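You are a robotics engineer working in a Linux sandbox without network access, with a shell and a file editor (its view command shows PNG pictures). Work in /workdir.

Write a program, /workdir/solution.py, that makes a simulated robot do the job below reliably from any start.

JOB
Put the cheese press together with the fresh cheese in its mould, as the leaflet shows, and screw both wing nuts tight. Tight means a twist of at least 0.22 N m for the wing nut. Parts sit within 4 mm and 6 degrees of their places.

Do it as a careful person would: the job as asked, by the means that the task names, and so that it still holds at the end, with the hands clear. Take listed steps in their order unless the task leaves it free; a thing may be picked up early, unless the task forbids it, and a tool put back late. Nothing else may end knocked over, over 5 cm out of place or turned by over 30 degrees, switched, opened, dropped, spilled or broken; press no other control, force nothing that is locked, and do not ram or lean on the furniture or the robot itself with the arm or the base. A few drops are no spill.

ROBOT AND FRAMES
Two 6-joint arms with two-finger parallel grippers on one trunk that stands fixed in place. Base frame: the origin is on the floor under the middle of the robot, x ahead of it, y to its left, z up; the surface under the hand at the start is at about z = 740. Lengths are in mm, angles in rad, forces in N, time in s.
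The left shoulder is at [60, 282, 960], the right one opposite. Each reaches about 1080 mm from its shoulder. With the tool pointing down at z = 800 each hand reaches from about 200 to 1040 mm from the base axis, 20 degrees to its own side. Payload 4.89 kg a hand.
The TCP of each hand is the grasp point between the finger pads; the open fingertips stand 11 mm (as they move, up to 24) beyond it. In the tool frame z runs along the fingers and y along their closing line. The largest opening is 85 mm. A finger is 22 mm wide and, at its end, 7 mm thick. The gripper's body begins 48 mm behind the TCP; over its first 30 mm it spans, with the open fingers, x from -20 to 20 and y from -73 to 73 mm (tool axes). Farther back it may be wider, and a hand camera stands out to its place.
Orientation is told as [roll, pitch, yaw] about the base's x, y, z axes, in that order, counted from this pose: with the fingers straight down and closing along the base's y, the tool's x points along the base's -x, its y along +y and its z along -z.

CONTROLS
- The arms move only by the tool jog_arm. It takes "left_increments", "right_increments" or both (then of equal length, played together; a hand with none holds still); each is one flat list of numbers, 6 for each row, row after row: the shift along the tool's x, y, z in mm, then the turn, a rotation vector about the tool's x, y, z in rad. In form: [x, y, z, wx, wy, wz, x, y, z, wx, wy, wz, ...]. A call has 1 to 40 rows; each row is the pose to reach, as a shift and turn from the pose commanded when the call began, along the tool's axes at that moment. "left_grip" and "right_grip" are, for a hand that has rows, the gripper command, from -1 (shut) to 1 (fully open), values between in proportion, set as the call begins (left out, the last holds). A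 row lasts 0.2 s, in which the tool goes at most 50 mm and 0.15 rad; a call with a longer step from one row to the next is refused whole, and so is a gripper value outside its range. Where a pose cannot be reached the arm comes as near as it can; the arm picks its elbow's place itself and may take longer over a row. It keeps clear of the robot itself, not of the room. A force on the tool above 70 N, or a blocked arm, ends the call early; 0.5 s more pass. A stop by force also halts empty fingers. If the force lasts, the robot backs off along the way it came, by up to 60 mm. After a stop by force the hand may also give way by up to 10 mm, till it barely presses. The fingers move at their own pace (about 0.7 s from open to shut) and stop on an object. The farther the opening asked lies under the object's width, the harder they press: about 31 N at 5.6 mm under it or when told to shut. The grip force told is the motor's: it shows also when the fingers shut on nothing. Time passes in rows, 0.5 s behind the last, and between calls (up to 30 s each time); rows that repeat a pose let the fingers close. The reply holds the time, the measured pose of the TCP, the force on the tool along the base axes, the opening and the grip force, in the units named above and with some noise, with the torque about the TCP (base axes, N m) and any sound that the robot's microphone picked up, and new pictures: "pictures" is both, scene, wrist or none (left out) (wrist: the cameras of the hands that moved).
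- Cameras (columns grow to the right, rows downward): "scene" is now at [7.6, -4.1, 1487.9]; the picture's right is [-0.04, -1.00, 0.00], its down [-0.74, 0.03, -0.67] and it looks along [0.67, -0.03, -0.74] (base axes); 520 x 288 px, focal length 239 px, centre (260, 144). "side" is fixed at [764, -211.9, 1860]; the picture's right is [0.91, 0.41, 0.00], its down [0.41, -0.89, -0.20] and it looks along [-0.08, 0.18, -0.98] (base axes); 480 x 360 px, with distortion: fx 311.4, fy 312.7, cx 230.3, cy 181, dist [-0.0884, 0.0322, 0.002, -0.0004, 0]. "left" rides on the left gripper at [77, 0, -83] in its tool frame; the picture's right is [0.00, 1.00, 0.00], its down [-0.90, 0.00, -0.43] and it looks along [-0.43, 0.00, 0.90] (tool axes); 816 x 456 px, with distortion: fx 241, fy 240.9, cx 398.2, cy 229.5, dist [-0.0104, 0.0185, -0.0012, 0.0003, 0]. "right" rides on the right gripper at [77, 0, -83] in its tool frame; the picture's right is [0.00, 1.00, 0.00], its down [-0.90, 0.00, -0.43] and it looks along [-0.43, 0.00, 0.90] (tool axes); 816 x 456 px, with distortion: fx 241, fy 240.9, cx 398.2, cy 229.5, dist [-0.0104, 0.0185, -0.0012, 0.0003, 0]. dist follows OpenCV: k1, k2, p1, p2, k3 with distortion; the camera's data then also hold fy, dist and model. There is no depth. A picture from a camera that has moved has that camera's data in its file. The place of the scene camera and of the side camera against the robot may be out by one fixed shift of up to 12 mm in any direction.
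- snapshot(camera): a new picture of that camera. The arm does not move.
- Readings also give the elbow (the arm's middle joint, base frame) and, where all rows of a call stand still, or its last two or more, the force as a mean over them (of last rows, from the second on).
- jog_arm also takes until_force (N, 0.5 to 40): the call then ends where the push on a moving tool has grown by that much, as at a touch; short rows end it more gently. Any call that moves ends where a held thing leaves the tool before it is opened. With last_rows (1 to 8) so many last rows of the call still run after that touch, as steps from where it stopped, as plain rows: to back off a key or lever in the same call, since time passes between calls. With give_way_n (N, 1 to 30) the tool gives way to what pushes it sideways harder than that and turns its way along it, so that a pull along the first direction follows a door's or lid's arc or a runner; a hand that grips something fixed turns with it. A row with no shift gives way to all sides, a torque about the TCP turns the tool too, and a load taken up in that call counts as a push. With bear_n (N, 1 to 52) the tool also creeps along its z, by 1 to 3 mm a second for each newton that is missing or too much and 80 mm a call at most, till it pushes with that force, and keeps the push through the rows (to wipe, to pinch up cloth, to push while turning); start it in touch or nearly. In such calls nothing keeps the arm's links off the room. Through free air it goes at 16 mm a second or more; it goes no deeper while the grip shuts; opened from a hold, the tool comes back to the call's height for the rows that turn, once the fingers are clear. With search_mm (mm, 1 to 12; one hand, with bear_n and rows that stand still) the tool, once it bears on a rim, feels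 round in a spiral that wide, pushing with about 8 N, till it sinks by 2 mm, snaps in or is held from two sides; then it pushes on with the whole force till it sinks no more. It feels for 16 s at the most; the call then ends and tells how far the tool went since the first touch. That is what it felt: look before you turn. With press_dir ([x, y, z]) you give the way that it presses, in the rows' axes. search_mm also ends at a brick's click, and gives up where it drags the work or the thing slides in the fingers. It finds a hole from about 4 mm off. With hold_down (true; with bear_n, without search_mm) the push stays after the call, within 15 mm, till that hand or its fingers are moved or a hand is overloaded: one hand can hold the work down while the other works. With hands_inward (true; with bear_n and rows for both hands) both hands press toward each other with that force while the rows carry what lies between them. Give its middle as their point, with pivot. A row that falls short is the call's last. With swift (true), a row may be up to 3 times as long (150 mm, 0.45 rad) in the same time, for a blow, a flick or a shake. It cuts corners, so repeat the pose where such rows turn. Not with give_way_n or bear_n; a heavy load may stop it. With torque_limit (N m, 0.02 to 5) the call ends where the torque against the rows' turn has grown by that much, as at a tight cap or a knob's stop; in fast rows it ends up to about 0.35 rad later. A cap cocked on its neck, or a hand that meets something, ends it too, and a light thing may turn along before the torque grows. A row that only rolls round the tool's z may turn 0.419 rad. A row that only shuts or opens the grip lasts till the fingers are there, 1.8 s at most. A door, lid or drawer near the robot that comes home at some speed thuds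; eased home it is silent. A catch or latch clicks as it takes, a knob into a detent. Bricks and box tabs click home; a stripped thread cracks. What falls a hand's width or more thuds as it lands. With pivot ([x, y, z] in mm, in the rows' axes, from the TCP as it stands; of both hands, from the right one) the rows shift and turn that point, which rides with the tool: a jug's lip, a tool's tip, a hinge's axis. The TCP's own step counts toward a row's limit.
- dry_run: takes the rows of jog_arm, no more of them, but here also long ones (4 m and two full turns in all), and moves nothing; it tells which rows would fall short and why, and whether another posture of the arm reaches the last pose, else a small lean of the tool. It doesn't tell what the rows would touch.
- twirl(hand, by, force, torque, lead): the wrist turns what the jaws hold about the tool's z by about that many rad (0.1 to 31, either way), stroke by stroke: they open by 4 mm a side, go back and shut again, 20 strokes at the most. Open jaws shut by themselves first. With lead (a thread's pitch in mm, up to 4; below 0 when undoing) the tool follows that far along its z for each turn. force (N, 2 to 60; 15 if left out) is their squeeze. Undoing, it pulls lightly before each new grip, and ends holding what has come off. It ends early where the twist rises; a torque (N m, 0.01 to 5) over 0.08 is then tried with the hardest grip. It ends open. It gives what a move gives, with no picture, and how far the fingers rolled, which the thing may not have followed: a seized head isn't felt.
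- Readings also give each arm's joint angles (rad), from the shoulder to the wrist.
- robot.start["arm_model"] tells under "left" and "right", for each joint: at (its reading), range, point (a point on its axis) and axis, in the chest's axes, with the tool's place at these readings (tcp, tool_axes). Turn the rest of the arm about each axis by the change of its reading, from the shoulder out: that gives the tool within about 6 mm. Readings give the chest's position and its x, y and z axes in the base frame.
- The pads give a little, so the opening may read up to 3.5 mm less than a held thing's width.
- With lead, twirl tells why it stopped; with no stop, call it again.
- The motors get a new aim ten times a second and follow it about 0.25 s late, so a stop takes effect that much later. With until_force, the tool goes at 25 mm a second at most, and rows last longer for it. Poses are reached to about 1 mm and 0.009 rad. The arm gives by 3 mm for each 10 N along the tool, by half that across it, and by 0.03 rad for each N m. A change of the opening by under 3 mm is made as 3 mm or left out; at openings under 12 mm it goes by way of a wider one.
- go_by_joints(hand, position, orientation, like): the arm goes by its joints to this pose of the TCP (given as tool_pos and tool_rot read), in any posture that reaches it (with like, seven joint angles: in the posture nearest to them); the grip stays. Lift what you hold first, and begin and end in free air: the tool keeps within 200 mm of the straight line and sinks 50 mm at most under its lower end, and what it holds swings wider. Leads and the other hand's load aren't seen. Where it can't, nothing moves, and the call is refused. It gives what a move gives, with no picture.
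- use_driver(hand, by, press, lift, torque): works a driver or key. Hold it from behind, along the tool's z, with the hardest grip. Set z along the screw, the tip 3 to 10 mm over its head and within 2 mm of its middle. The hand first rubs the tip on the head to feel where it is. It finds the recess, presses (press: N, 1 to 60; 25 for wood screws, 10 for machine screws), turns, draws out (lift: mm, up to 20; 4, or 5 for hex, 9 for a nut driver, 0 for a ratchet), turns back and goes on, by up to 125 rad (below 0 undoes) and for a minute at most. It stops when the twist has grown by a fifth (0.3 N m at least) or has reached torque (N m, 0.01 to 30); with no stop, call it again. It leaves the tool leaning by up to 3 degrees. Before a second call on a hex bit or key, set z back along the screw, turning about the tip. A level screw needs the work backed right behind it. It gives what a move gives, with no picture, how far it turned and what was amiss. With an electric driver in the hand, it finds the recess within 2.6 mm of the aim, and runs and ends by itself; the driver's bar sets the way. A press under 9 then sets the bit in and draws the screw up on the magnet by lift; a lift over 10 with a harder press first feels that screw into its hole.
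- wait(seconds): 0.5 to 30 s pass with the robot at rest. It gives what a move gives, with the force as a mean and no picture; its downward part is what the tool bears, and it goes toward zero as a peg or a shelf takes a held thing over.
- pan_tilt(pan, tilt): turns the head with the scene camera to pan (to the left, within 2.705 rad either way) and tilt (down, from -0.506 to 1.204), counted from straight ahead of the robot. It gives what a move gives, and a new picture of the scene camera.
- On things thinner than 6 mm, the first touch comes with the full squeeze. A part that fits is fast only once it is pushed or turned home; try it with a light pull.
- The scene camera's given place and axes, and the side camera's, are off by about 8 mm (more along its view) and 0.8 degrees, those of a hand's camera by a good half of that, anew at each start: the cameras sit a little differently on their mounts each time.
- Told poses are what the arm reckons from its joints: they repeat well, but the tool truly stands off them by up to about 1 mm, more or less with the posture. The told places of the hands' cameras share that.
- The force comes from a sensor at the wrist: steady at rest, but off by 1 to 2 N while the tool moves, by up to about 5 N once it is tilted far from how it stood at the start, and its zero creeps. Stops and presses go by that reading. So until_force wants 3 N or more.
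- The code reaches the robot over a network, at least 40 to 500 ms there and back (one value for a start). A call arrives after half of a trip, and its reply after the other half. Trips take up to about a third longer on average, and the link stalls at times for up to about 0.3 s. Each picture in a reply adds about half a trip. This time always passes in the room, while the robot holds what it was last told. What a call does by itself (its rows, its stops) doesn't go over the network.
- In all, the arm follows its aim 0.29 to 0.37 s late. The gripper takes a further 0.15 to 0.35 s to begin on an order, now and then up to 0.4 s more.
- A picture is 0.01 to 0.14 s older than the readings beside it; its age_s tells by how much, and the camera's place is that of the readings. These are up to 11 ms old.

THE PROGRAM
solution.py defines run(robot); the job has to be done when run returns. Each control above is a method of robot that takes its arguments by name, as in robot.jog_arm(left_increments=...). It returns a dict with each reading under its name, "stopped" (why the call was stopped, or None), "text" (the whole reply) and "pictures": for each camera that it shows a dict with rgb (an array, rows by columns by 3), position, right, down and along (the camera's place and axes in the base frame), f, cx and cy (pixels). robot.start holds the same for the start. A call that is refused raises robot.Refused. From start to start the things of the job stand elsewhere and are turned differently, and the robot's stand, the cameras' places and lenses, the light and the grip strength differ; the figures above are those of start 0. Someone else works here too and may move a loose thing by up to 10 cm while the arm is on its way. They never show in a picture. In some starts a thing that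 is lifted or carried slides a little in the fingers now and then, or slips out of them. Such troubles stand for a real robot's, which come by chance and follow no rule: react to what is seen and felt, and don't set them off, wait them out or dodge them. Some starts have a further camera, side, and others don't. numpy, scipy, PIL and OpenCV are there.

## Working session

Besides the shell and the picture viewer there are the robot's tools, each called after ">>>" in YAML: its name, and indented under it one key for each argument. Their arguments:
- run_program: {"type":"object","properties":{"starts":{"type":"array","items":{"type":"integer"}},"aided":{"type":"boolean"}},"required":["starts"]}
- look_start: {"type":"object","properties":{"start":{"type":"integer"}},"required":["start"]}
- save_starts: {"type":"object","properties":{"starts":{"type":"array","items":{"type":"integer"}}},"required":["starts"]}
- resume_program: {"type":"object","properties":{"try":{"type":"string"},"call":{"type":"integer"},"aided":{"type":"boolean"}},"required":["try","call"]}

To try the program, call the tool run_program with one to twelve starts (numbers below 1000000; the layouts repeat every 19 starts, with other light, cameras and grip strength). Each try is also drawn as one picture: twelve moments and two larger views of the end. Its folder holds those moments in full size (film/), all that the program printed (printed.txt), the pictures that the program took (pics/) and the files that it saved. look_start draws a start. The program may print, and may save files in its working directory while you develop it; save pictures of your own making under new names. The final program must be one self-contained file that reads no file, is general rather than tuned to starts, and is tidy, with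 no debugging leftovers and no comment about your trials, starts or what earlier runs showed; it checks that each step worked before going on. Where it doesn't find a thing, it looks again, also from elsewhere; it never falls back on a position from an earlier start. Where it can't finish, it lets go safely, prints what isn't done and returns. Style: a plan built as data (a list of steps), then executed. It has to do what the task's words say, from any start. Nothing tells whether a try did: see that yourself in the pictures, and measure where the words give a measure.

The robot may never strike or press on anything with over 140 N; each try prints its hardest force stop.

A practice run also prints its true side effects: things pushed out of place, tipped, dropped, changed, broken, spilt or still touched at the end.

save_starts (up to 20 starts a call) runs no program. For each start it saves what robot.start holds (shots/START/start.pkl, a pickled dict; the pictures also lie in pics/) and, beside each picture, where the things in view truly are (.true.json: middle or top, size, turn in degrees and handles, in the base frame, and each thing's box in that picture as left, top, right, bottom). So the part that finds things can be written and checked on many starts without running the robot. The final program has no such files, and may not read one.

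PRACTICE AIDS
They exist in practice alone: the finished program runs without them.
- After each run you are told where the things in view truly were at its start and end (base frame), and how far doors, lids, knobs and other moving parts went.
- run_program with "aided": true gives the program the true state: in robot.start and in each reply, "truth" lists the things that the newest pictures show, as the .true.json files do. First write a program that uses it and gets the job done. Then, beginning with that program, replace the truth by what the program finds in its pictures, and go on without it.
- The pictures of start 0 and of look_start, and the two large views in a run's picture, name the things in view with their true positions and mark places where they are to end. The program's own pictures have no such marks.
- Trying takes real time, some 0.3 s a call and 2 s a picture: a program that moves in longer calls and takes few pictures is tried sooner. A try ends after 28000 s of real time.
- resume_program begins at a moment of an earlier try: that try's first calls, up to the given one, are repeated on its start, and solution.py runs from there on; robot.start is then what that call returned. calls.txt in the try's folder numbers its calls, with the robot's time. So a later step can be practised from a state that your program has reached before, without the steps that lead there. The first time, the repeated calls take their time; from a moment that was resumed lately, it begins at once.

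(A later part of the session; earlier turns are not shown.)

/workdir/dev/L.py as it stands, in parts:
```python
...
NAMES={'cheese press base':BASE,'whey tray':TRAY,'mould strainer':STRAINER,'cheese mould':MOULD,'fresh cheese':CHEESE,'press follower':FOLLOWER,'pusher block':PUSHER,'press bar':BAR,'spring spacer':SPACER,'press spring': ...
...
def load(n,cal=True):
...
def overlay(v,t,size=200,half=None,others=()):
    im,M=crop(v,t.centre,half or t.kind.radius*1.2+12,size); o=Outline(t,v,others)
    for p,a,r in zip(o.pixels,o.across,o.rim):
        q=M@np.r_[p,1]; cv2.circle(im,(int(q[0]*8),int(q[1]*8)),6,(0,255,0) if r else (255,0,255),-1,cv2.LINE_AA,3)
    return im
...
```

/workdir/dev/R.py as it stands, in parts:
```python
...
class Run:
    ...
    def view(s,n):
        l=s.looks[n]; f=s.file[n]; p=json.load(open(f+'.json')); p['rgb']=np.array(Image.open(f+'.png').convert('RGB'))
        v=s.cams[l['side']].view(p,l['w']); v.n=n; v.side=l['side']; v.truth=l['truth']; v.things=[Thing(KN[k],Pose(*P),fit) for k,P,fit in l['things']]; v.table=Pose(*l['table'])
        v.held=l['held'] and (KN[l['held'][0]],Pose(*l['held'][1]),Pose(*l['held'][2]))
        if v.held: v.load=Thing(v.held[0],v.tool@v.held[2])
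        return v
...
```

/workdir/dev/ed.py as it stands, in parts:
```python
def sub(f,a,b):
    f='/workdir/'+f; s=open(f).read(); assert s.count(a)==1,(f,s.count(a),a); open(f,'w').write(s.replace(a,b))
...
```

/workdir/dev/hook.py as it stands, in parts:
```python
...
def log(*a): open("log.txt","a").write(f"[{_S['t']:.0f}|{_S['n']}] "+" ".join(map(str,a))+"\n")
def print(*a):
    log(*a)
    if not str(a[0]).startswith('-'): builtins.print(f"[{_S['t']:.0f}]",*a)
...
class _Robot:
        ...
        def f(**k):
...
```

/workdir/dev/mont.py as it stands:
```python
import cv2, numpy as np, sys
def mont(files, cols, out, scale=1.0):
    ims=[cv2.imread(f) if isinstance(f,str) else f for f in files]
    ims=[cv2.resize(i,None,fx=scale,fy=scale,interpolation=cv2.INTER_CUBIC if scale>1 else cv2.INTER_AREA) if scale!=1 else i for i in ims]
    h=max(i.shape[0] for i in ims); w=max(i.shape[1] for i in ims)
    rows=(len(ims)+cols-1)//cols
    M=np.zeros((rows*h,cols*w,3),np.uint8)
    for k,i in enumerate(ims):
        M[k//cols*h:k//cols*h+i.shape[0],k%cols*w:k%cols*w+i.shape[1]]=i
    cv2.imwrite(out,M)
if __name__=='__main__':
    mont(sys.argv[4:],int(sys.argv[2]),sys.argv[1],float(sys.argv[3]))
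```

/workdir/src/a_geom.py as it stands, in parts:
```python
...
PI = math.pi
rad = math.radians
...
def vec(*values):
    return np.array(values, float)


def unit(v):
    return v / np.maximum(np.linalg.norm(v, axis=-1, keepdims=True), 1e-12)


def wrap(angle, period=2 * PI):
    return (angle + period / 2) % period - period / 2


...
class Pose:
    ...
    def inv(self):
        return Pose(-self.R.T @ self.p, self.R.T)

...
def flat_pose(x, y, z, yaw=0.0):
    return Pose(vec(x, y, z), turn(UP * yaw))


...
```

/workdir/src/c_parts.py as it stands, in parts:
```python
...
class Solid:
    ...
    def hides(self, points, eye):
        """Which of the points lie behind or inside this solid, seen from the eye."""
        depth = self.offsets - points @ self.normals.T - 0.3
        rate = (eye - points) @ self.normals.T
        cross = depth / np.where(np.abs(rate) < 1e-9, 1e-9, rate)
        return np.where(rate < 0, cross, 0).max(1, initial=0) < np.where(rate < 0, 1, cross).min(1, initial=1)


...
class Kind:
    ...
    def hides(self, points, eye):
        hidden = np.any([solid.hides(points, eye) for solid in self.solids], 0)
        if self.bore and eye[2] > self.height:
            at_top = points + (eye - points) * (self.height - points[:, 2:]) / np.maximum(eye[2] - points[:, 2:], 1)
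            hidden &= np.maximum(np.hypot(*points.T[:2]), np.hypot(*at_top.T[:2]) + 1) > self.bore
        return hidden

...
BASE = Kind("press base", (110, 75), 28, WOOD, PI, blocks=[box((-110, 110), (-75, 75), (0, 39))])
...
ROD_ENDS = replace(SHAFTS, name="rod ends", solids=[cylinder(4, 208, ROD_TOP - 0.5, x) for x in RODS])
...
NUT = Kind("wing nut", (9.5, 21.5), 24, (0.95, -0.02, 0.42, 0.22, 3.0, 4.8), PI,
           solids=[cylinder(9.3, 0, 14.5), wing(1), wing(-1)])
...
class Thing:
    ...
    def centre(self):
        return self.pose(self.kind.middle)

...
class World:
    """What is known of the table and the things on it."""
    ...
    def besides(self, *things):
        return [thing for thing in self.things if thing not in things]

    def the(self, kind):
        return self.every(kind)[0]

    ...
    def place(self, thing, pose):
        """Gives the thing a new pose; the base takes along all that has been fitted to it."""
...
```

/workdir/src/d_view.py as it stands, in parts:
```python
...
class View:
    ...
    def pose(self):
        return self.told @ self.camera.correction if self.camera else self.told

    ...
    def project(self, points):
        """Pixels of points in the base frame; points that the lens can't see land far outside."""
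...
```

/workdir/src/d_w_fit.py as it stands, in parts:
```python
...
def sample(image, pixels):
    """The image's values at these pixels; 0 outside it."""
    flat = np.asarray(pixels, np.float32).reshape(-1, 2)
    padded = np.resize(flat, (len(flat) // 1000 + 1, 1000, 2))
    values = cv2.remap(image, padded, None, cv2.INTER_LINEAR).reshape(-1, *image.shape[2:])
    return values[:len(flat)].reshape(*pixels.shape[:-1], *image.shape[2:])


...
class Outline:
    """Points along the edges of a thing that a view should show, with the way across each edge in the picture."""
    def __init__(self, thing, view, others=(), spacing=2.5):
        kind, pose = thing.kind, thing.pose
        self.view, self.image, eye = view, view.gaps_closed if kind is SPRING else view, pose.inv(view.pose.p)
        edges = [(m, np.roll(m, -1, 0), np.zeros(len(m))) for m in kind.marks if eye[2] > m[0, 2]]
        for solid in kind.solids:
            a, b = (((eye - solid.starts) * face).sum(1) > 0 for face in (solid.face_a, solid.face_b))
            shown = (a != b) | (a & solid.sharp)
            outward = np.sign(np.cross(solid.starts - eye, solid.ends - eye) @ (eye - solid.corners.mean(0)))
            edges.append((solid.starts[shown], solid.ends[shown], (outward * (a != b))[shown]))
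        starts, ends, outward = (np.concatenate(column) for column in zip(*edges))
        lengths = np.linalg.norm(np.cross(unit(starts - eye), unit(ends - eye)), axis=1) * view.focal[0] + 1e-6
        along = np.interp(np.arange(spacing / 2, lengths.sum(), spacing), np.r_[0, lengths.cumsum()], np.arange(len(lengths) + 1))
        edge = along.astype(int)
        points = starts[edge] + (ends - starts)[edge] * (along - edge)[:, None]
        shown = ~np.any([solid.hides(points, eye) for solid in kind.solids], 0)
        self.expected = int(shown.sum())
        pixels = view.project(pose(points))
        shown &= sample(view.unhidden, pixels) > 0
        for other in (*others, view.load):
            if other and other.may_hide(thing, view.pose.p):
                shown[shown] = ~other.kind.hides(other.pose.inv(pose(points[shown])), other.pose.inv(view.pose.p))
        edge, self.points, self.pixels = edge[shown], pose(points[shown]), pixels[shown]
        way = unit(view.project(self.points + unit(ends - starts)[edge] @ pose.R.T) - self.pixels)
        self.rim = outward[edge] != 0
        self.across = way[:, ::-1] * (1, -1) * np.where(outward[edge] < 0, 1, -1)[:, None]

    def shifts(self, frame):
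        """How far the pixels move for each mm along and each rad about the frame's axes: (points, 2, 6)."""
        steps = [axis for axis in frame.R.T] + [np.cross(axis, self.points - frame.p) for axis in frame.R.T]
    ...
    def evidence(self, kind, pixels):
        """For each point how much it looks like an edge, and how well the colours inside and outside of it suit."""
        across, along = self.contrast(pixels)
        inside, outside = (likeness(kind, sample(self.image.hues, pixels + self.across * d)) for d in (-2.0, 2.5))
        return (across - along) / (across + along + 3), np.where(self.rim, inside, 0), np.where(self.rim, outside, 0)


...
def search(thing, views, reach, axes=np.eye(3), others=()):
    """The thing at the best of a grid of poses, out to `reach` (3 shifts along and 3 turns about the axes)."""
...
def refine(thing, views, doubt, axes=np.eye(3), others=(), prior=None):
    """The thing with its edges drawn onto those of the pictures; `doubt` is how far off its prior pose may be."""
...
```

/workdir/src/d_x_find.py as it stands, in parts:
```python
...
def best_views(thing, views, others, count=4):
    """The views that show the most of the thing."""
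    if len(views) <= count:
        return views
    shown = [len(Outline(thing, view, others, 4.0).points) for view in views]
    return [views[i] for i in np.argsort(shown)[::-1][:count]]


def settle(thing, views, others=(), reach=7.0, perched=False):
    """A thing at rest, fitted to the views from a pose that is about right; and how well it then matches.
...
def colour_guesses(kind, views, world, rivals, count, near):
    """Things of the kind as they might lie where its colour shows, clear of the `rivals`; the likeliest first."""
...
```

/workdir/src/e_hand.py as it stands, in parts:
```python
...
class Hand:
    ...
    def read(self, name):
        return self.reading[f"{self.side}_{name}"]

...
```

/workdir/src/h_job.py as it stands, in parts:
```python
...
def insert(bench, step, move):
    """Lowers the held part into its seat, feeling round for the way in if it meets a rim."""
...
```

```bash
cd /workdir && cat > dev/s14.py <<'E'
import re,glob,sys,numpy as np
np.set_printoptions(precision=2,suppress=True)
def V(s): return np.array([float(x) for x in s.split()])
rows=[]
for d in sorted(glob.glob('/workdir/runs/02[3-9]_*')):
    L=open(d+'/log.txt').read().split('\n')
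    for i,l in enumerate(L):
        if 'refit rod ends' in l and 'err' in l:
            b=L[i-1]; h=[x for x in L[i-4:i] if ' held ' in x][-1]; nx=L[i+1]
            if 'err' not in h or 'err' not in b: continue
            e=lambda s:V(re.search(r'err \[(.*?)\]',s).group(1)); y=lambda s:float(re.search(r'dyaw (\S+)',s).group(1))
            k=re.search(r'held (\S+)',h).group(1); sh=re.search(r'short (\S+)',nx)
            rows.append((d[-11:],k,e(h),e(b),y(b),e(l),y(l),re.search(r'q (\[.*?\])',l).group(1),sh and float(sh.group(1)),y(h) if k=='bar' else 0))
for k in('bar','spring','brass','spacer','collar','wing'):
    R=[r for r in rows if r[1]==k and np.abs(r[3]).max()<8]
    if not R: continue
    print(k,len(R),'base-held rms',np.sqrt(np.mean([(r[3]-r[2])[:2]**2 for r in R])*2).round(2),'yaw',np.std([r[4] for r in R]).round(2),'| ends-held',np.sqrt(np.mean([(r[5]-r[2])[:2]**2 for r in R])*2).round(2),'yaw',np.std([r[6] for r in R]).round(2),'short>8:',sum((r[8] or 0)>8 for r in R))
for r in rows:
    if r[1]=='bar' or (r[8] or 0)>8: print(r[0],r[1],'held',r[2][:2],r[9],'base',r[3][:2],r[4],'ends',r[5][:2],r[6],r[7],r[8])
E
python dev/s14.py
```

```text
bar 12 base-held rms 0.9 yaw 0.22 | ends-held 1.15 yaw 0.55 short>8: 4
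spring 21 base-held rms 1.1 yaw 0.26 | ends-held 1.45 yaw 0.96 short>8: 0
spacer 22 base-held rms 0.97 yaw 0.24 | ends-held 1.03 yaw 0.45 short>8: 9
collar 20 base-held rms 2.06 yaw 0.24 | ends-held 2.25 yaw 0.68 short>8: 7
wing 20 base-held rms 1.02 yaw 0.29 | ends-held 1.39 yaw 0.66 short>8: 12
023_start46 bar held [-1.1  2.8] 0.1 base [-0.5  1.7] 0.3 ends [-0.2  2.1] 0.5 [0.83, 0.89] -0.9
023_start46 spacer held [-0.2  2.1] 0 base [-0.4  2.2] 0.3 ends [0.9 2. ] -0.4 [0.77, 0.78, 0.7] 31.9
023_start50 bar held [-0.7  0.6] 0.1 base [-0.5  1. ] 0.3 ends [-0.6  0.7] 0.4 [0.77, 0.82] -0.5
023_start50 spacer held [-1.3  0.6] 0 base [-0.5  0.9] 0.3 ends [-1.1  0.8] 0.3 [0.7, 0.78, 0.65] 23.0
023_start50 collar held [-0.2  0.9] 0 base [1.6 1.1] 0.5 ends [1.4 1.1] 0.5 [0.42, 0.4, 0.5] 28.2
023_start50 collar held [-1.2  0.6] 0 base [-0.4  0.4] 0.5 ends [-1.5  2.1] -1.0 [0.71, 0.57] 28.4
023_start50 wing held [-0.3 -0.8] 0 base [0.4 1. ] 0.5 ends [0.  0.9] 0.4 [0.74, 0.77, 0.74] 14.7
023_start50 wing held [-1.1  0.7] 0 base [-0.6  0.8] 0.4 ends [-1.1  0.8] 0.3 [0.78, 0.91, 0.66] 14.2
024_start57 bar held [ 1.5 -0.3] 0.0 base [-0.4 -0.3] -0.2 ends [ 0.7 -2. ] -0.4 [0.74, 0.72] 97.1
024_start57 spacer held [0.1 0.3] 0 base [-0.2  0.9] -0.2 ends [-2.2  0.9] 1.3 [0.91, 1.01, 0.36] 44.3
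024_start57 spacer held [-0.7  0.6] 0 base [-0.3  0.7] -0.2 ends [-0.4  0.8] -0.2 [0.85, 0.9, 1.02] 61.9
024_start57 collar held [0.6 0.2] 0 base [-0.2  1. ] -0.2 ends [-0.4  1. ] -0.2 [0.75, 0.78, 0.92] 26.9
024_start57 wing held [-0.7  1.3] 0 base [0.1 1.1] 0.1 ends [2.7 1.1] 1.8 [0.84, 0.97, 0.72] 14.1
024_start58 bar held [-0.3 -0.4] -0.0 base [-0.8  0.2] -0.3 ends [-0.8  0.3] -0.3 [0.8, 0.97] 0.2
024_start58 collar held [-2.9 -2.6] 0 base [-0.5  1. ] -0.2 ends [-0.7  0.6] -0.2 [1.02, 0.57, 0.67] 33.6
024_start58 collar held [-1.8 -3.4] 0 base [-0.4  0.8] -0.2 ends [2.5 1. ] 1.9 [0.69, 0.69, 0.58] 34.6
024_start58 wing held [-1.2  0.3] 0 base [-0.5  1.5] -0.3 ends [-0.7  0.7] -0.3 [0.85, 0.83, 0.83] 13.6
024_start59 bar held [-0.1  0.9] 0.4 base [-0.1  0.9] 0.2 ends [0.  1.8] -0.0 [0.8, 0.73] -2.3
024_start60 bar held [0.2 1.4] -0.0 base [-0.6  1.7] -0.1 ends [-0.6  1.8] -0.1 [0.85, 1.06] 0.3
024_start60 spacer held [0.5 1.5] 0 base [-1.   1.9] -0.1 ends [-0.5  1.6] 0.1 [0.74, 0.73, 0.88] 31.5
024_start60 spacer held [-0.7  1.8] 0 base [-0.7  1.2] -0.1 ends [-0.7  1.4] -0.1 [0.64, 0.71, 1.08] 37.9
024_start60 wing held [0.3 1.9] 0 base [-0.1  1.4] -0.1 ends [-0.4  1.2] -0.1 [0.88, 0.79, 0.68] 13.5
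024_start60 wing held [-1.1  1.7] 0 base [-0.2  0.9] -0.1 ends [-0.4  1. ] -0.2 [0.91, 0.94, 0.81] 13.9
024_start63 bar held [ 0.7 -0.1] -0.3 base [ 1.5 -0.2] -0.1 ends [ 0.6 -0.5] 0.1 [0.88, 0.94] 0.5
024_start63 collar held [ 2.3 -4.6] 0 base [1.5 0.3] -0.0 ends [ 0.9 -0.9] 0.2 [0.54, 0.5, 0.33] 35.6
024_start63 collar held [-1.2  0.4] 0 base [-0.3  1. ] 0.0 ends [-0.1  1.2] 0.1 [0.89, 0.53, 0.59] 29.1
024_start63 wing held [ 1.2 -0.4] 0 base [1.4 0.4] -0.0 ends [ 0.7 -0.8] 0.0 [0.55, 0.63, 0.62] 14.2
024_start63 wing held [ 0.7 -0.6] 0 base [0.8 0.3] -0.4 ends [ 1.2 -0.4] 0.2 [0.79, 0.94, 0.91] 13.8
025_start65 bar held [1.  0.4] 0.8 base [0.9 1.4] 0.5 ends [0.5 1.3] -0.0 [1.07, 0.89] 95.1
025_start65 spacer held [ 0.4 -0.2] 0 base [0.9 1.7] 0.5 ends [0.8 0.4] 0.6 [0.81, 0.74, 0.56] 60.0
025_start65 wing held [ 1.2 -0. ] 0 base [0.9 1.7] 0.5 ends [0.7 0.4] 0.6 [0.75, 0.78, 0.8] 11.6
025_start65 wing held [0.5 0.2] 0 base [1.3 1. ] -0.3 ends [1.3 0.5] -0.3 [0.96, 0.92] 11.7
025_start71 bar held [-1.4 -0.2] 0.4 base [-0.9 -0.4] 0.1 ends [-1.  -0.1] 0.2 [0.94, 0.97] 37.2
025_start71 spacer held [-0.1  0.5] 0 base [-0.7 -0.4] -0.1 ends [-0.4 -0.3] -0.1 [0.81, 0.73, 0.55] 31.2
025_start71 wing held [-1.4 -0. ] 0 base [-1.1  0.2] -0.1 ends [-1.  -0.1] -0.1 [0.87, 0.65, 0.64] 11.1
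025_start78 bar held [0.2 0.7] 0.3 base [0.1 0.8] -0.0 ends [ 0.2 -1.9] -1.7 [0.38, 0.73] 95.7
025_start78 bar held [0.1 0.5] 0.1 base [ 15.  -14.6] -13.8 ends [ -1.8 -18. ] -15.8 [0.01, 0.0] None
025_start80 bar held [-0.1 -0.1] 0.2 base [-0.4 -0.6] 0.2 ends [ 0.2 -0.4] 0.2 [0.92, 0.74] -0.4
025_start80 spacer held [0.4 1.4] 0 base [0.3 0.8] 0.1 ends [-0.3  0. ] 0.9 [0.98, 0.86, 0.58] 60.9
025_start82 bar held [0.5 0.3] -0.4 base [-0.1  0.8] 0.0 ends [0.  0.5] 0.1 [1.11, 0.96] -1.2
025_start82 wing held [0.4 1. ] 0 base [0.2 1.1] 0.0 ends [0.2 0.4] 0.2 [0.79, 0.55, 0.69] 12.5
```

```bash
cd /workdir && T() { grep -n "trouble" runs/$1/log.txt | cut -c1-90; }; T 025_start80; T 025_start82; T 025_start65; grep -B3 -A4 "did not get there" runs/025_start80/log.txt | cut -c1-330 | head -14; echo; grep -B3 -A4 "not free to be" runs/025_start82/log.txt | cut -c1-260;  echo; grep -B4 -A7 "not between the fingers" runs/025_start82/log.txt | cut -c1-260
```

```text
128:[560|288]   trouble: the right arm did not get there (None)
130:[561|289]   trouble: the right arm did not get there (None)
77:[416|197]   trouble: the bar is not free to be gripped
214:[1119|531]   trouble: the wing nut was not between the fingers (31 mm)
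216:[1120|532]   trouble: it has slipped out of the fingers
15:[133|54]   trouble: the whey tray has not gone home
26:[170|77]   trouble: the whey tray has not gone home
89:[431|212]   trouble: it has slipped out of the fingers
152:[713|348]   trouble: it has slipped out of the fingers
[542|280]   refit rod ends shift [-0.3 -0.3  0.5] q [0.66, 0.51, 0.8] err [ 0.1  0.9 -2.1] tilt 0.0/0 dyaw -0.2
[552|283]   lower short -2.9 F [0.1 0.2 1.1] off [ 0.3 -0.4 -2.9] 
[560|288]    > jog_arm {} pos [ 802.4   -9.1 1043.7] F [0.2 0.3 0.5] T [-0.05, 0.03, -0.05] w 85.2  right hand out of reach, approached as far as the arm can: row 2 (row 2: joint 3 at its end (1 is at the shoulder); short by 24.0 mm and 0.0 rad)
[560|288]   trouble: the right arm did not get there (None)
[561|289]    > jog_arm {} pos [ 801.6  -10.3 1053.2] F [-0.3 -0.7 -0.2] T [0.12, -0.05, -0.05] w 85.2  right hand out of reach, approached as far as the arm can: row 2 (row 2: joint 3 at its end (1 is at the shoulder); short by 11.0 mm and 0.0 rad)
[561|289]   trouble: the right arm did not get there (None)
[561|289] - slide a spring onto a rod
[569|294]   refit spring shift [0.7 0.  0.4] q [0.98, 0.67] err [ 0.5  1.3 -1.3] tilt 0.0/0
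[575|297]   gripped spring right w 19.2 f 40.6 at [ 461.5 -225.7  782.7    0.5    0. ] place [671.1 104.1 953.    0.5   0. ] merit -5
[584|300]   held spring shift [-0.2  0.5  0. ] turn [ 0.2 -1.7 -0. ] q 0.50 err [ 1.   1.1 -0.9] tilt 2.2/1 w 19.2

[402|190]   seated pusher block off [-1.   1.3] z 91.2 
[402|190] - slide the bar down both rods
[412|195]   refit bar shift [ 0.8 -0.5  0.3] q [0.96, 0.87] err [0.9 0.8 0.7] tilt 0.0/0 dyaw -0.1
[416|197]   trouble: the bar is not free to be gripped
[431|205]   hunted bar [ 541.6 -484.7  749.1] err [0.6 0.3 0.1] tilt 0.0/0 dyaw -0.4
[448|210]   refit bar shift [-0.2  0.3  0.7] q [1.08, 1.1] err [0.5 0.6 0.8] tilt 0.0/0 dyaw -0.4
[454|213]   gripped bar right w 36.0 f 23.4 at [ 541.2 -463.6  770.1    1.6    0.4] place [ 624.1 -390.3  769.1    0.8    0.4] merit -13
[458|216]   held bar shift [-0.6  0.6 -0.3] turn [ 0.  -0.3  0.4] q 0.89 err [0.9 1.  1.5] tilt 0.7/0 dyaw -0.2 w 36.0

[1094|519]   held wing nut shift [0.1 0.1 0. ] turn [ 0.  0. -0.] q 0.02 err [ 6.1 -5.3  2.6] tilt 92.3/90 dyaw -9.4 w 14.0
[1098|521]   lower short 3.5 F [ 0.2 -0.1 -1.7] off [ 0.2 -0.   3.5] stop
[1112|528]   refit wing nut shift [-3.4  5.6 -0.3] q [0.67, 0.7] err [1.  0.9 1.4] tilt 92.4/90 dyaw -12.4
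[1119|531]    > jog_arm {'right_grip': -0.22352941176470587} pos [ 568.  -398.   773.6] F [-0.2  5.9 15. ] T [-0.08, 0.01, -0.06] w 30.8  
[1119|531]   trouble: the wing nut was not between the fingers (31 mm)
[1120|532]    > jog_arm {} pos [ 566.2 -400.   775.3] F [ 0.3  0.9 -1.3] T [-0.07, 0.11, 0.01] w 33.2 stopped in row 1 (right hand): the held thing left the tool; the commanded pose is now the measured one 
[1120|532]   trouble: it has slipped out of the fingers
[1138|541]   hunted wing nut [ 565.7 -404.3  749.6] err [0.7 0.7 0.6] tilt 89.0/90 dyaw 2.3
[1162|546]   refit wing nut shift [-0.3 -0.   0.3] q [0.58, 0.54] err [0.4 0.7 0.9] tilt 88.9/90 dyaw 3.2
[1168|549]   gripped wing nut right w 43.2 f 22.3 at [ 552.8 -405.3  766.2    0.1   -0.7] place [ 617.5 -351.1  764.8    1.     0.9] merit -24
[1175|552]   held wing nut shift [-0.2  0.5 -0.4] turn [-0.2 -1.1  0.1] q 0.50 err [0.8 0.9 0.9] tilt 1.1/1 dyaw -2.4 w 43.2
[1181|554]   lower short -0.4 F [ 0.2  1.  -4.1] off [ 0.3  0.5 -0.4] stop
```

```bash
cd /workdir && dev/lg 025_start65 36 110 200 | grep -v "press base" | head -40; for r in 024_start57 025_start65 025_start71; do grep -A4 -E "lower short (97.1|95.1|37.2)" runs/$r/log.txt | cut -c1-330 | sed 's/the commanded pose is now the measured one//'; done
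```

```text
[100|37]   refit whey tray shift [ 1.1 -1.2  0.9] q [1.05, 1.04] err [0.8 0.5 0.6] tilt 0.0/0 dyaw -0.1
[106|40]   gripped whey tray right w 2.8 f 28.5 at [477.7 -49.6 773.7   1.8   0. ] place [682.8 -40.6 804.1   1.6   0. ] merit 2
[115|43]   held whey tray shift [-0.5  0.9  0.2] turn [-0.6 -0.4 -0.3] q 0.99 err [1.9 0.4 2.1] tilt 0.6/1 dyaw 0.8 w 2.8
[117|45]   held whey tray shift [-0.5  1.   0.2] turn [-0.7 -0.4 -0.3] q 1.01 err [ 1.8 -0.1  2.5] tilt 0.8/1 dyaw 0.7 w 2.8
[125|48]   lower short 1.7 F [ 0.  -0.1  1.5] off [-0.4  0.   1.7] stop
[133|54]   refit whey tray shift [2.5 0.2 2. ] q [1.05, 0.96] err [-0.3  0.5 -0.3] tilt 2.8/4 dyaw 0.6
[133|54]   trouble: the whey tray has not gone home
[143|60]   refit whey tray shift [ 1.5 -0.1  0.2] q [1.04, 1.05] err [ 1.3  0.4 -0.1] tilt 2.8/4 dyaw 0.2
[149|63]   gripped whey tray right w 2.8 f 28.2 at [796.4 -30.8 810.6   1.6  -0. ] place [793.6 -30.7 805.8   1.6   0. ] merit 2
[153|66]   held whey tray shift [-0.  -0.5 -0.1] turn [-0.3  0.8  0.3] q 0.89 err [ 2.  -0.3  1.1] tilt 0.8/0 dyaw -0.0 w 2.8
[155|68]   held whey tray shift [-0.1 -0.6 -0.2] turn [-0.1  0.7  0.3] q 0.89 err [ 2.  -0.6  0.7] tilt 0.7/0 dyaw -0.0 w 2.8
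[162|71]   lower short 3.3 F [-0.8  0.2 -1.4] off [0.1 0.2 3.3] stop
[170|77]   refit whey tray shift [ 1.5 -0.   0.5] q [1.06, 1.05] err [1.7 0.7 3. ] tilt 3.2/0 dyaw 0.2
[170|77]   trouble: the whey tray has not gone home
[190|84]   refit whey tray shift [-2.9 -0.6 -3. ] q [1.09, 1.1] err [-1.2  0.1  0. ] tilt 1.1/0 dyaw -0.5
[196|87]   gripped whey tray left w 2.8 f 28.1 at [683.1 -39.  803.2  -1.5  -0. ] place [684.8 -38.9 806.6  -1.5   0. ] merit 2
[204|90]   held whey tray shift [0.7 0.1 0.2] turn [ 1.1  0.9 -0.4] q 0.84 err [ 0.2 -0.3  0.1] tilt 1.3/1 dyaw 1.0 w 2.8
[206|92]   held whey tray shift [0.8 0.1 0.1] turn [ 1.3  0.9 -0.4] q 0.76 err [ 0.2 -0.   0.3] tilt 1.4/1 dyaw 1.0 w 2.8
[214|95]   lower short 2.1 F [0.3 0.5 0. ] off [-0.7  0.9  2.1] stop
[222|101]   refit whey tray shift [-0.9  0.   0.2] q [1.09, 1.05] err [-0.8  0.5  0.2] tilt 0.7/0 dyaw -0.5
[222|101]   seated whey tray off [-1.4  1. ] z 31.2 yaw 0.1
[222|101] - set the strainer into the tray
[231|106]   refit strainer shift [0.3 0.5 0.3] q [1.16, 1.0] err [-1.  -0.4 -0.1] tilt 0.0/0
[237|109]   gripped strainer left w 76.4 f 27.7 at [585.  314.6 761.9   0.8   0. ] place [736.2 -35.5 797.    0.8   0. ] merit 3
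[482|244]   lower short 97.1 F [-0.1  0.4  0.7] off [-0.2  0.4 97.1] stop
[495|245]    > jog_arm {'bear_n': 5, 'search_mm': 3.5} pos [655.    9.5 920.8] F [-0.3 -0.3 -1.1] T [0.02, -0.07, 0.02] w 36.0  
[498|246]   lower short 0.6 F [-0.4 -0.1 -0.6] off [-0.1  0.1  0.6] stop
[506|252]   refit press base shift [ 0.2 -0.1 -0.2] q [0.95, 0.99] err [-0.1 -0.4 -1.6] tilt 0.0/0 dyaw -0.2
[506|252]   refit bar shift [-0.7 -0.9 -0.1] q [0.77, 0.82] err [ 0.3 -1.3 -2.2] tilt 0.0/0 dyaw -0.5
[620|305]   lower short 95.1 F [-0.3  0.3 -1.7] off [-0.5  0.6 95.1] stop
[630|306]    > jog_arm {'bear_n': 5, 'search_mm': 3.5} pos [736.9 -19.8 925.7] F [-0.3  0.2 -1.1] T [0.02, -0.09, 0.03] w 36.0  the right tool went since the first touch: [-0.7, -0.7, -75.7]
[633|307]   lower short -2.0 F [0.8 0.4 0.5] off [ 0.4  0.3 -2. ] 
[642|313]   refit press base shift [-0.2  0.   0. ] q [0.93, 0.92] err [0.7 1.5 1.9] tilt 0.0/0 dyaw 0.5
[642|313]   refit bar shift [ 0.8 -1.2  0.5] q [0.57, 0.7] err [ 0.5 -0.2  2.4] tilt 0.0/0 dyaw 0.1
[387|207]   lower short 37.2 F [ 1.5  0.5 -1.9] off [ 0.3  0.1 37.2] stop
[403|208]    > jog_arm {'bear_n': 5, 'search_mm': 3.5} pos [655.7  40.5 904.6] F [0.8 0.5 0.6] T [-0.15, 0.12, -0.04] w 36.1 stopped in row 2 (right hand): it sank and bears again, or is held from two sides;  the right tool went since the first touch: [-0.5, -1.5, -0.2]
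[404|209]   lower short -1.4 F [0.9 1.  3.5] off [ 0.4  0.3 -1.4] 
[412|215]   refit press base shift [-0.5 -0.2  0.2] q [0.95, 0.97] err [-0.4 -0.6  0.8] tilt 0.0/0 dyaw -0.1
[412|215]   refit bar shift [-0.2  0.6 -0.1] q [0.64, 0.69] err [-0.4  0.1  0.7] tilt 0.0/0 dyaw 0.4
```

```bash
cd /workdir/dev && cat L.py | head -40 && cat > s15.py <<'E'
from R import *
r=Run('025_start69'); ims=[]
p=vec(435,-409,749)
for n in r.looks:
    v=r.view(n); u=v.project(p); d=np.linalg.norm(v.pose.p-p)
    if 40<u[0]<776 and 40<u[1]<416 and d<480:
        x,y=u.astype(int); im=cv2.resize(v.rgb[y-40:y+40,x-40:x+40,::-1],None,fx=3,fy=3,interpolation=cv2.INTER_CUBIC); cv2.putText(im,f'{n} {d:.0f}',(4,16),0,.5,(0,255,255),1); ims.append(im)
print(len(ims)); ims=(ims+[ims[0]*0]*10)[:10]
cv2.imwrite('../v/a.png',np.vstack([np.hstack(ims[:5]),np.hstack(ims[5:])]))
E
OMP_NUM_THREADS=1 python s15.py
```

```text
"""load the program's sources and the collected data"""
import sys,glob,pickle,time; sys.path.insert(0,'/workdir/dev')
for _f in sorted(glob.glob('/workdir/src/[a-z]_*.py')): exec(compile(open(_f).read(),_f,'exec'))
from mont import mont
np.set_printoptions(precision=2,suppress=True,linewidth=170)
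NAMES={'cheese press base':BASE,'whey tray':TRAY,'mould strainer':STRAINER,'cheese mould':MOULD,'fresh cheese':CHEESE,'press follower':FOLLOWER,'pusher block':PUSHER,'press bar':BAR,'spring spacer':SPACER,'press spring':SPRING,'brass collar':COLLAR,'wing nut':NUT}
SETS={int(f.split('start')[1].split('/')[0]):f for f in sorted(glob.glob('/workdir/runs/0[12][09]_start*/data.pkl'))}
def told_tool(st,h): return Pose(vec(*st[h+'_tool_pos']),Rotation.from_euler('xyz',st[h+'_tool_rot']).as_matrix()@TOOL_DOWN)
def load(n,cal=True):
    D=pickle.load(open(SETS[n],'rb')); st=D['start']
    cams={h:HandCamera(st['pictures'][h],told_tool(st,h)) for h in HANDS}
    V=[]
    for s in D['shots']:
        v=cams[s['side']].view(s['pic'],s['w']); v.tag=s['tag']; v.side=s['side']; v.truth=s['truth']; v.q=s['q']; V.append(v)
    if cal:
        C=pickle.load(open('/workdir/dev/cals.pkl','rb'))
        T=find_table([View(p) for p in st['pictures'].values()]); st['table']=T
        for h in HANDS: cams[h].correction=Pose(*C[n,h]); cams[h].balance([v for v in V if v.side==h and v.tag=='survey'],T)
    return st,cams,V
def tpose(t):
    k=NAMES[t['name']]; P=flat_pose(*t['centre'][:2],t['foot_top_z'][0] if k is CHEESE else 740,rad(t['yaw']))
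    if k is NUT and t['tilt']>45: R=P.R@turn((PI/2,0,0)); P=Pose(vec(*t['centre'])-R@k.middle,R)
    if k is NUT: P=P@flat_pose(0,0,0,PI/2)
    return k,P
def crop(v,p,half,size,img=None):
    c=v.project(p); r=half*241/np.linalg.norm(v.pose.p-p); s=size/(2*r)
    M=np.array([[s,0,size/2-s*c[0]],[0,s,size/2-s*c[1]]])
    return cv2.warpAffine((v.rgb if img is None else img)[:,:,::-1],M,(size,size),flags=cv2.INTER_CUBIC),M
def own(v):
    c=[t for t in v.truth if NAMES[t['name']].name==v.tag]
    return min(c,key=lambda t:np.linalg.norm(vec(*t['centre'])[:2]-v.q[:2])) if c else None
def overlay(v,t,size=200,half=None,others=()):
    im,M=crop(v,t.centre,half or t.kind.radius*1.2+12,size); o=Outline(t,v,others)
    for p,a,r in zip(o.pixels,o.across,o.rim):
        q=M@np.r_[p,1]; cv2.circle(im,(int(q[0]*8),int(q[1]*8)),6,(0,255,0) if r else (255,0,255),-1,cv2.LINE_AA,3)
    return im
def things_of(v): return [Thing(*tpose(t)) for t in v.truth]
10
```

View /workdir/v/a.png

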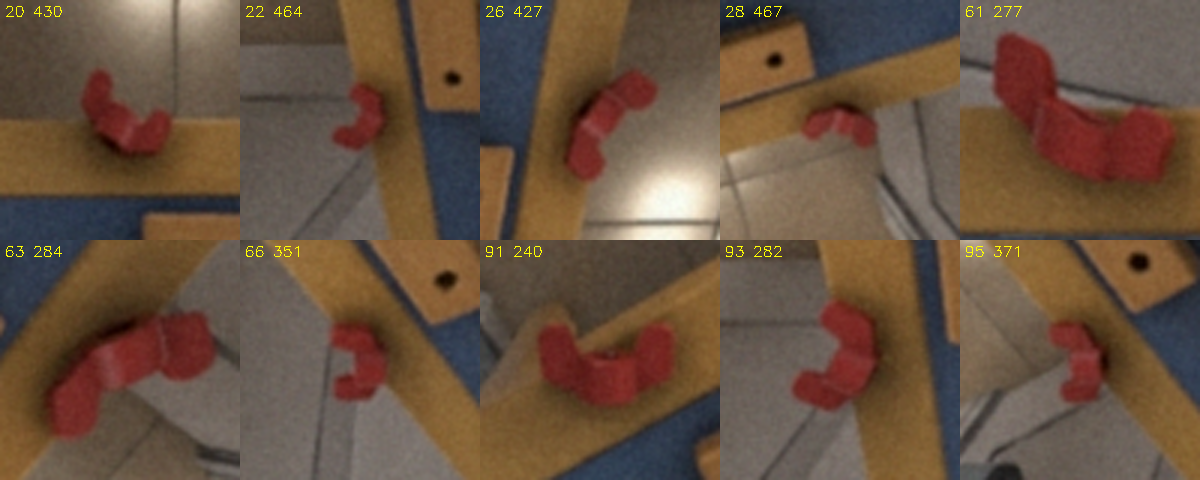

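```bash
cd /workdir/dev && cat > s16.py <<'E'
from R import *
r=Run('025_start69'); p=vec(435,-409,749)
last=r.view(95); W=World(last.table,last.things,True); print([t for t in last.truth if t['name']=='wing nut'])
ims=[]
for ns,near in (([n for n in r.looks if n<33],None),((61,63,66),vec(539,-464,740)),((91,93,95),vec(539,-464,740))):
    V=[r.view(n) for n in ns]
    G=colour_guesses(NUT,V,W,W.things,1,near)
    G=[g for g in G if np.linalg.norm(g.centre-p)<30][:7]
    F=[settle(g,V,W.things,7.) for g in G]
    print([(t.centre.round().tolist(),round(math.degrees(t.pose.lean)),round(float(q),2)) for t,q in F])
    if F:
        t=max(F,key=lambda f:f[1])[0]
        for v in best_views(t,V,W.things)[:3]:
            ims.append(overlay(v,t,260,34)); l=Outline(t,v); e,i,o=l.evidence(NUT,l.pixels); print('   ',v.n,e[l.rim].mean().round(2),i[l.rim].mean().round(2),o[l.rim].mean().round(2),np.median(sample(v.hues,l.pixels-2*l.across)[l.rim],0),np.median(sample(v.hues,l.pixels+2.5*l.across)[l.rim],0))
ims=(ims+[ims[0]*0]*9)[:9]
cv2.imwrite('../v/a.png',np.vstack([np.hstack(ims[:5]),np.hstack(ims[5:]+[ims[0]*0])]))
E
OMP_NUM_THREADS=1 python s16.py
```

```text
[{'name': 'wing nut', 'centre': [435.0, -409.0, 749.0], 'size': [43.0, 19.0, 24.0], 'yaw': -120.0, 'tilt': 90, 'foot_top_z': [740.0, 759.0]}, {'name': 'wing nut', 'centre': [583.0, -53.0, 749.0], 'size': [43.0, 19.0, 24.0], 'yaw': -65.0, 'tilt': 90, 'foot_top_z': [740.0, 759.0]}]
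[([439.0, -404.0, 751.0], 0, 0.05), ([438.0, -406.0, 751.0], 0, 0.08), ([438.0, -406.0, 751.0], 0, 0.06), ([434.0, -408.0, 749.0], 86, 0.41), ([428.0, -418.0, 752.0], 0, 0.12), ([434.0, -408.0, 749.0], 90, 0.38), ([428.0, -413.0, 749.0], 90, 0.14)]
    26 0.36 0.74 0.12 [ 0.9  -0.13  4.06] [ 0.3  -0.18  4.54]
    20 0.38 0.71 0.1 [ 0.95 -0.15  3.9 ] [ 0.28 -0.18  4.55]
    30 0.28 0.81 0.13 [ 0.93 -0.13  4.05] [ 0.32 -0.21  4.49]
[([437.0, -412.0, 752.0], 0, 0.1), ([440.0, -406.0, 752.0], 0, 0.1), ([440.0, -406.0, 752.0], 0, 0.11), ([435.0, -408.0, 750.0], 90, 0.42), ([435.0, -408.0, 749.0], 90, 0.41), ([428.0, -417.0, 751.0], 0, 0.1), ([435.0, -407.0, 749.0], 91, 0.36)]
    61 0.35 0.79 0.1 [ 0.92 -0.12  4.04] [ 0.34 -0.26  4.45]
    63 0.36 0.64 0.14 [ 0.9  -0.13  3.94] [ 0.31 -0.17  4.41]
    66 0.35 0.85 0.13 [ 0.94 -0.1   4.06] [ 0.26 -0.05  4.71]
[([439.0, -411.0, 752.0], 0, 0.11), ([440.0, -405.0, 751.0], 0, 0.06), ([435.0, -408.0, 749.0], 90, 0.41), ([437.0, -409.0, 752.0], 0, 0.04), ([435.0, -408.0, 749.0], 92, 0.42), ([441.0, -411.0, 752.0], 0, 0.06), ([441.0, -406.0, 752.0], 0, 0.07)]
    91 0.33 0.76 0.09 [ 0.98 -0.17  3.95] [ 0.36 -0.53  4.47]
    93 0.4 0.79 0.15 [ 0.92 -0.1   4.04] [ 0.3  -0.07  4.68]
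    95 0.35 0.68 0.12 [ 0.87 -0.1   4.07] [ 0.3  -0.16  4.58]
```

View /workdir/v/a.png

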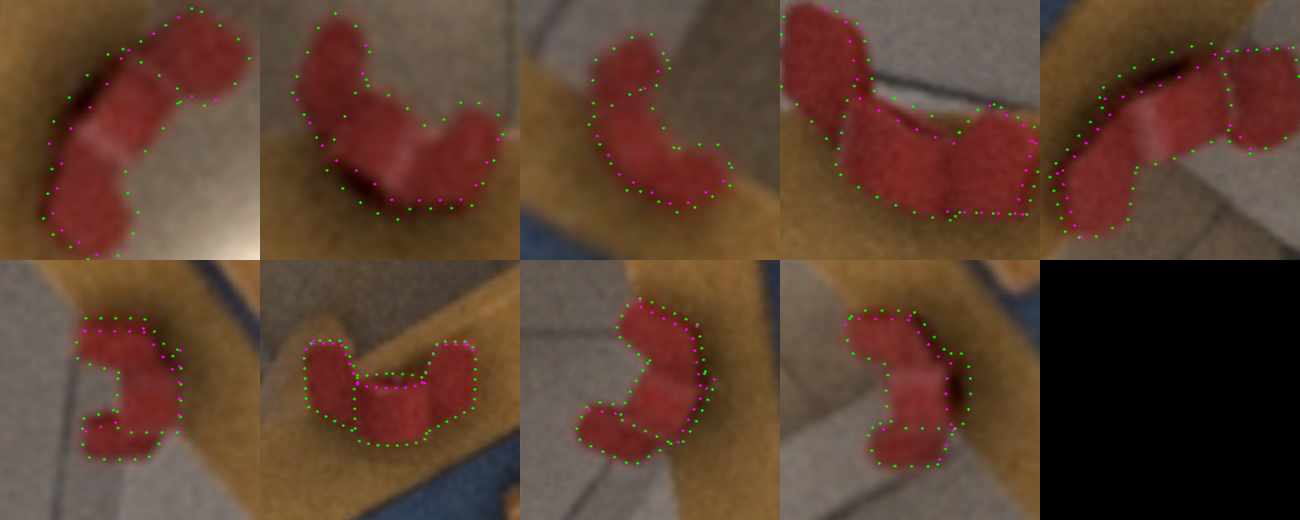

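```bash
cd /workdir/dev && cat ed.py && cat > /tmp/e.py <<'E'
import sys; sys.path.insert(0,'/workdir/dev')
from ed import *
sub('src/d_w_fit.py','''        self.rim = outward[edge] != 0
''','''        self.rim = outward[edge] != 0
        if len(kind.solids) > 1:  # where one piece stands before another, the edge is not part of the rim
            beyond = points[shown] + 60 * unit(points[shown] - eye)
            self.rim &= ~np.any([solid.hides(beyond, eye) for solid in kind.solids], 0)
''')
E
python /tmp/e.py; export OMP_NUM_THREADS=1; (python s16.py | grep -v "^  " | cut -c1-260 & python d1.py 19 23 26 28 | cut -c50-330; wait)
```

```text
def sub(f,a,b):
    f='/workdir/'+f; s=open(f).read(); assert s.count(a)==1,(f,s.count(a),a); open(f,'w').write(s.replace(a,b))
def between(f,a,b,new):
    f='/workdir/'+f; s=open(f).read(); i=s.index(a); j=s.index(b,i) if b else len(s); open(f,'w').write(s[:i]+new+s[j:])
[{'name': 'wing nut', 'centre': [435.0, -409.0, 749.0], 'size': [43.0, 19.0, 24.0], 'yaw': -120.0, 'tilt': 90, 'foot_top_z': [740.0, 759.0]}, {'name': 'wing nut', 'centre': [583.0, -53.0, 749.0], 'size': [43.0, 19.0, 24.0], 'yaw': -65.0, 'tilt': 90, 'foot_top_
[([439.0, -404.0, 751.0], 0, 0.06), ([438.0, -406.0, 751.0], 0, 0.08), ([441.0, -406.0, 752.0], 0, 0.08), ([434.0, -408.0, 749.0], 91, 0.48), ([428.0, -418.0, 752.0], 0, 0.1), ([434.0, -408.0, 749.0], 90, 0.42), ([429.0, -413.0, 749.0], 90, 0.18)]
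[([437.0, -412.0, 752.0], 0, 0.11), ([439.0, -409.0, 752.0], 0, 0.08), ([440.0, -406.0, 752.0], 0, 0.11), ([435.0, -408.0, 750.0], 90, 0.45), ([435.0, -408.0, 749.0], 90, 0.44), ([439.0, -410.0, 752.0], 0, 0.1), ([435.0, -407.0, 749.0], 91, 0.4)]
[([439.0, -411.0, 752.0], 0, 0.11), ([440.0, -405.0, 751.0], 0, 0.06), ([435.0, -408.0, 749.0], 90, 0.45), ([441.0, -410.0, 752.0], 0, 0.06), ([435.0, -408.0, 749.0], 92, 0.47), ([441.0, -411.0, 752.0], 0, 0.07), ([441.0, -406.0, 752.0], 0, 0.07)]
05.] 0.1 q0.95 t1| pres 0.83 whey 1.05 moul 1.06 chee 1.09^17 bar 0.73 boar 0.77 stra 0.93 foll 0.80 push 0.61 wing 0.67 0.68 spac 1.09 1.04 spri 0.76 0.68 coll 0.82 0.81 16s
09.] -0.1 q1.00 t1| pres 0.88 whey 1.13 moul 1.03 chee 1.08^0 bar 1.06 boar 0.80 stra 0.96 foll 0.69 push 0.62 wing 0.72 0.56 spac 1.09 1.01 spri 0.79 0.47 coll 0.89 0.54 16s
 -302.] 0.3 q0.94 t1| pres 0.87 whey 1.00 moul 1.10 chee 1.10^1 bar 0.75 boar 0.81 stra 0.89 foll 0.60 push 0.61 wing 0.67 0.61 spac 1.04 0.98 spri 0.72 0.53 coll 0.90 0.87 16s
 -316.] -0.2 q0.92 t1| pres 0.85 whey 1.09 moul 0.98 chee 1.02[3!]^3 bar 0.88 boar 0.74 stra 0.95 foll 0.72 push 0.66 wing 0.74 0.59 spac 0.99 0.89 spri 0.71 0.59 coll 0.88 0.87 16s
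```

```bash
cd /workdir/dev && cat > s17.py <<'E'
from R import *
import re
out={}
for d in sorted(glob.glob('/workdir/runs/02[45]_*'))[int(sys.argv[1])::2]:
    r=Run(d.split('/')[-1]); L=open(d+'/log.txt').read().split('\n')
    for i,l in enumerate(L):
        if 'refit rod ends' not in l: continue
        H=[x for x in L[i-5:i] if ' held ' in x][-3:]; ns=[int(re.search(r'\|(\d+)\]',x).group(1)) for x in H]
        V=[r.view(n) for n in ns]; v=V[-1]; W=World(v.table,v.things,True); base=W.the(BASE); ends=W.the(ROD_ENDS)
        tb=[t for t in v.truth if t['name']=='cheese press base']; th=[t for t in v.truth if NAMES.get(t['name']) is v.load.kind]
        if not tb or not th: continue
        eh=min((v.load.centre-t['centre'] for t in th),key=np.linalg.norm)[:2]
        if np.linalg.norm(eh)>3.5: continue
        seen,q=settle(base,V,W.besides(base,ends),4.)
        if q<.4: continue
        W.place(base,seen.pose); T=flat_pose(*tb[0]['centre'][:2],740,base.pose.yaw+wrap(rad(tb[0]['yaw'])-base.pose.yaw,PI))
        x=base.pose.inv(v.load.centre)[0]; x=[-85,85] if abs(x)<40 else [85*np.sign(x)]
        O=W.besides(ends)
        opts={'base':ends.pose,'old':settle(ends,V,O,3.)[0].pose}
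        for s in (.15,.3,.6): opts[f't{s}']=refine(ends,V,vec(s,s,1,0,0,0),others=O).pose
        for k,P in opts.items():
            out.setdefault(k,[]).append(max(np.linalg.norm((P((a,0,0))-T((a,0,0)))[:2]-eh) for a in x))
for k,e in out.items(): print(k,len(e),np.sqrt(np.mean(np.square(e))).round(2),np.percentile(e,[50,80,95,100]).round(2))
E
export OMP_NUM_THREADS=1; (python s17.py 0 > ../v/o0 2>&1 & python s17.py 1 > ../v/o1 2>&1; wait); cat ../v/o0 ../v/o1
```

```text
base 44 2.06 [0.97 2.2  3.73 7.24]
old 44 0.97 [0.79 1.18 1.6  2.14]
t0.15 44 2.04 [0.96 2.19 3.8  7.13]
t0.3 44 1.99 [0.82 2.13 3.88 6.99]
t0.6 44 1.87 [0.82 1.56 4.05 6.91]
base 33 2.29 [1.01 1.57 5.22 6.6 ]
old 33 1.17 [0.63 1.06 1.45 5.04]
t0.15 33 2.27 [0.95 1.48 5.18 6.59]
t0.3 33 2.24 [0.82 1.33 5.35 6.57]
t0.6 33 2.29 [0.59 1.25 5.57 7.03]
```

```bash
cd /workdir/dev && sed -i 's/        if q<.4: continue/        if q<.55: seen,q=settle(base,V,W.besides(base,ends),14.)\n        if q<.4: continue/; s/^        for k,P in opts.items():/        e=lambda P:max(np.linalg.norm((P((a,0,0))-T((a,0,0)))[:2]-eh) for a in x)\n        if e(opts["base"])>1.9: print(d[-7:],ns,v.load.kind.name,round(q,2),x,"base",(ends.pose.p-T.p)[:2],round(math.degrees(ends.pose.yaw-T.yaw),1),"held",eh,"old",e(opts["old"]).round(1),"was",(v.things[0].pose.p*0+seen.pose.p-r.view(ns[-1]).things[1].pose.p))\n&/' s17.py; export OMP_NUM_THREADS=1; (python s17.py 0 > ../v/o0 2>&1 & python s17.py 1 > ../v/o1 2>&1; wait); cat ../v/o0 ../v/o1
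```

```text
start57 [237, 239, 241] bar 0.86 [-85, 85] base [-0.35 -0.29] -0.2 held [ 1.46 -0.33] old 2.1 was [-0.39 -1.13 -2.21]
start57 [291, 293, 295] spacer 0.93 [np.float64(85.0)] base [-2.19  0.78] 1.3 held [-0.71  0.62] old 0.7 was [-0.04 -0.16  0.96]
start57 [317, 319, 321] spring 0.95 [np.float64(-85.0)] base [-0.3  -0.04] -0.3 held [ 2.04 -1.53] old 1.3 was [ 0.08 -1.06 -2.57]
start57 [341, 343, 345] spring 0.97 [np.float64(85.0)] base [ 2.67 -0.82] -1.1 held [2.48 0.  ] old 1.0 was [-0.18  0.19  0.11]
start57 [468, 470, 472] wing nut 0.92 [np.float64(-85.0)] base [-0.09  0.01] -0.2 held [1.72 0.58] old 0.6 was [ 0.45 -0.7  -2.47]
start57 [562, 564, 566] wing nut 0.94 [np.float64(85.0)] base [1.55 1.95] 0.0 held [-0.66  1.27] old 0.7 was [-0.06  1.12  1.27]
start59 [288, 290, 292] spring 1.02 [np.float64(-85.0)] base [1.18 1.43] 1.0 held [0.02 0.2 ] old 0.8 was [ 0.83 -0.53  0.56]
start59 [340, 342, 344] collar 1.0 [np.float64(-85.0)] base [ 0.94 -3.09] -2.0 held [ 0.37 -0.83] old 1.3 was [ 0.05 -0.39  0.23]
start65 [441, 443, 445] collar 0.91 [np.float64(-85.0)] base [3.5  0.79] 2.4 held [-0.25  0.78] old 1.6 was [-0.05 -0.33  0.37]
start65 [508, 510, 512] wing nut 0.86 [np.float64(-85.0)] base [0.86 2.47] 0.5 held [ 1.19 -0.04] old 0.7 was [0.11 1.34 0.22]
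start71 [327, 329, 331] collar 0.92 [np.float64(-85.0)] base [0.88 0.12] 1.4 held [-0.79 -0.26] old 0.6 was [-0.59  0.27  0.38]
start80 [251, 253, 255] spacer 0.99 [np.float64(85.0)] base [-1.81 -1.33] 0.9 held [-0.58 -0.12] old 0.6 was [-1.35 -1.31 -1.25]
base 45 2.04 [0.93 2.18 3.71 7.24]
old 45 0.96 [0.78 1.15 1.59 2.14]
t0.15 45 2.02 [0.96 2.18 3.79 7.13]
t0.3 45 1.97 [0.82 2.13 3.88 6.99]
t0.6 45 1.85 [0.81 1.52 4.04 6.91]
start58 [265, 267, 269] spacer 1.0 [np.float64(85.0)] base [-2.87 -0.27] 1.3 held [0.03 0.48] old 0.2 was [ 0.16 -0.96 -0.22]
start58 [314, 316, 318] spring 1.01 [np.float64(85.0)] base [1.18 0.83] -1.7 held [-0.49 -1.12] old 1.7 was [-0.32 -0.33  0.04]
start58 [507, 509, 511] wing nut 0.93 [np.float64(-85.0)] base [2.47 1.7 ] 1.9 held [-1.17  0.25] old 0.4 was [-0.17  0.85  0.36]
start60 [303, 305, 307] spring 0.96 [np.float64(85.0)] base [1.84 2.27] -1.5 held [-0.66  1.26] old 0.6 was [ 0.02 -0.04  0.18]
start60 [430, 432, 434] wing nut 0.9 [np.float64(-85.0)] base [-2.46  1.36] -1.9 held [0.27 1.89] old 1.0 was [0.35 0.55 0.41]
base 34 2.27 [1.02 1.53 5.19 6.6 ]
old 34 1.16 [0.64 1.07 1.43 5.04]
t0.15 34 2.25 [0.99 1.46 5.14 6.59]
t0.3 34 2.21 [0.82 1.29 5.31 6.57]
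t0.6 34 2.26 [0.62 1.23 5.52 7.03]
```

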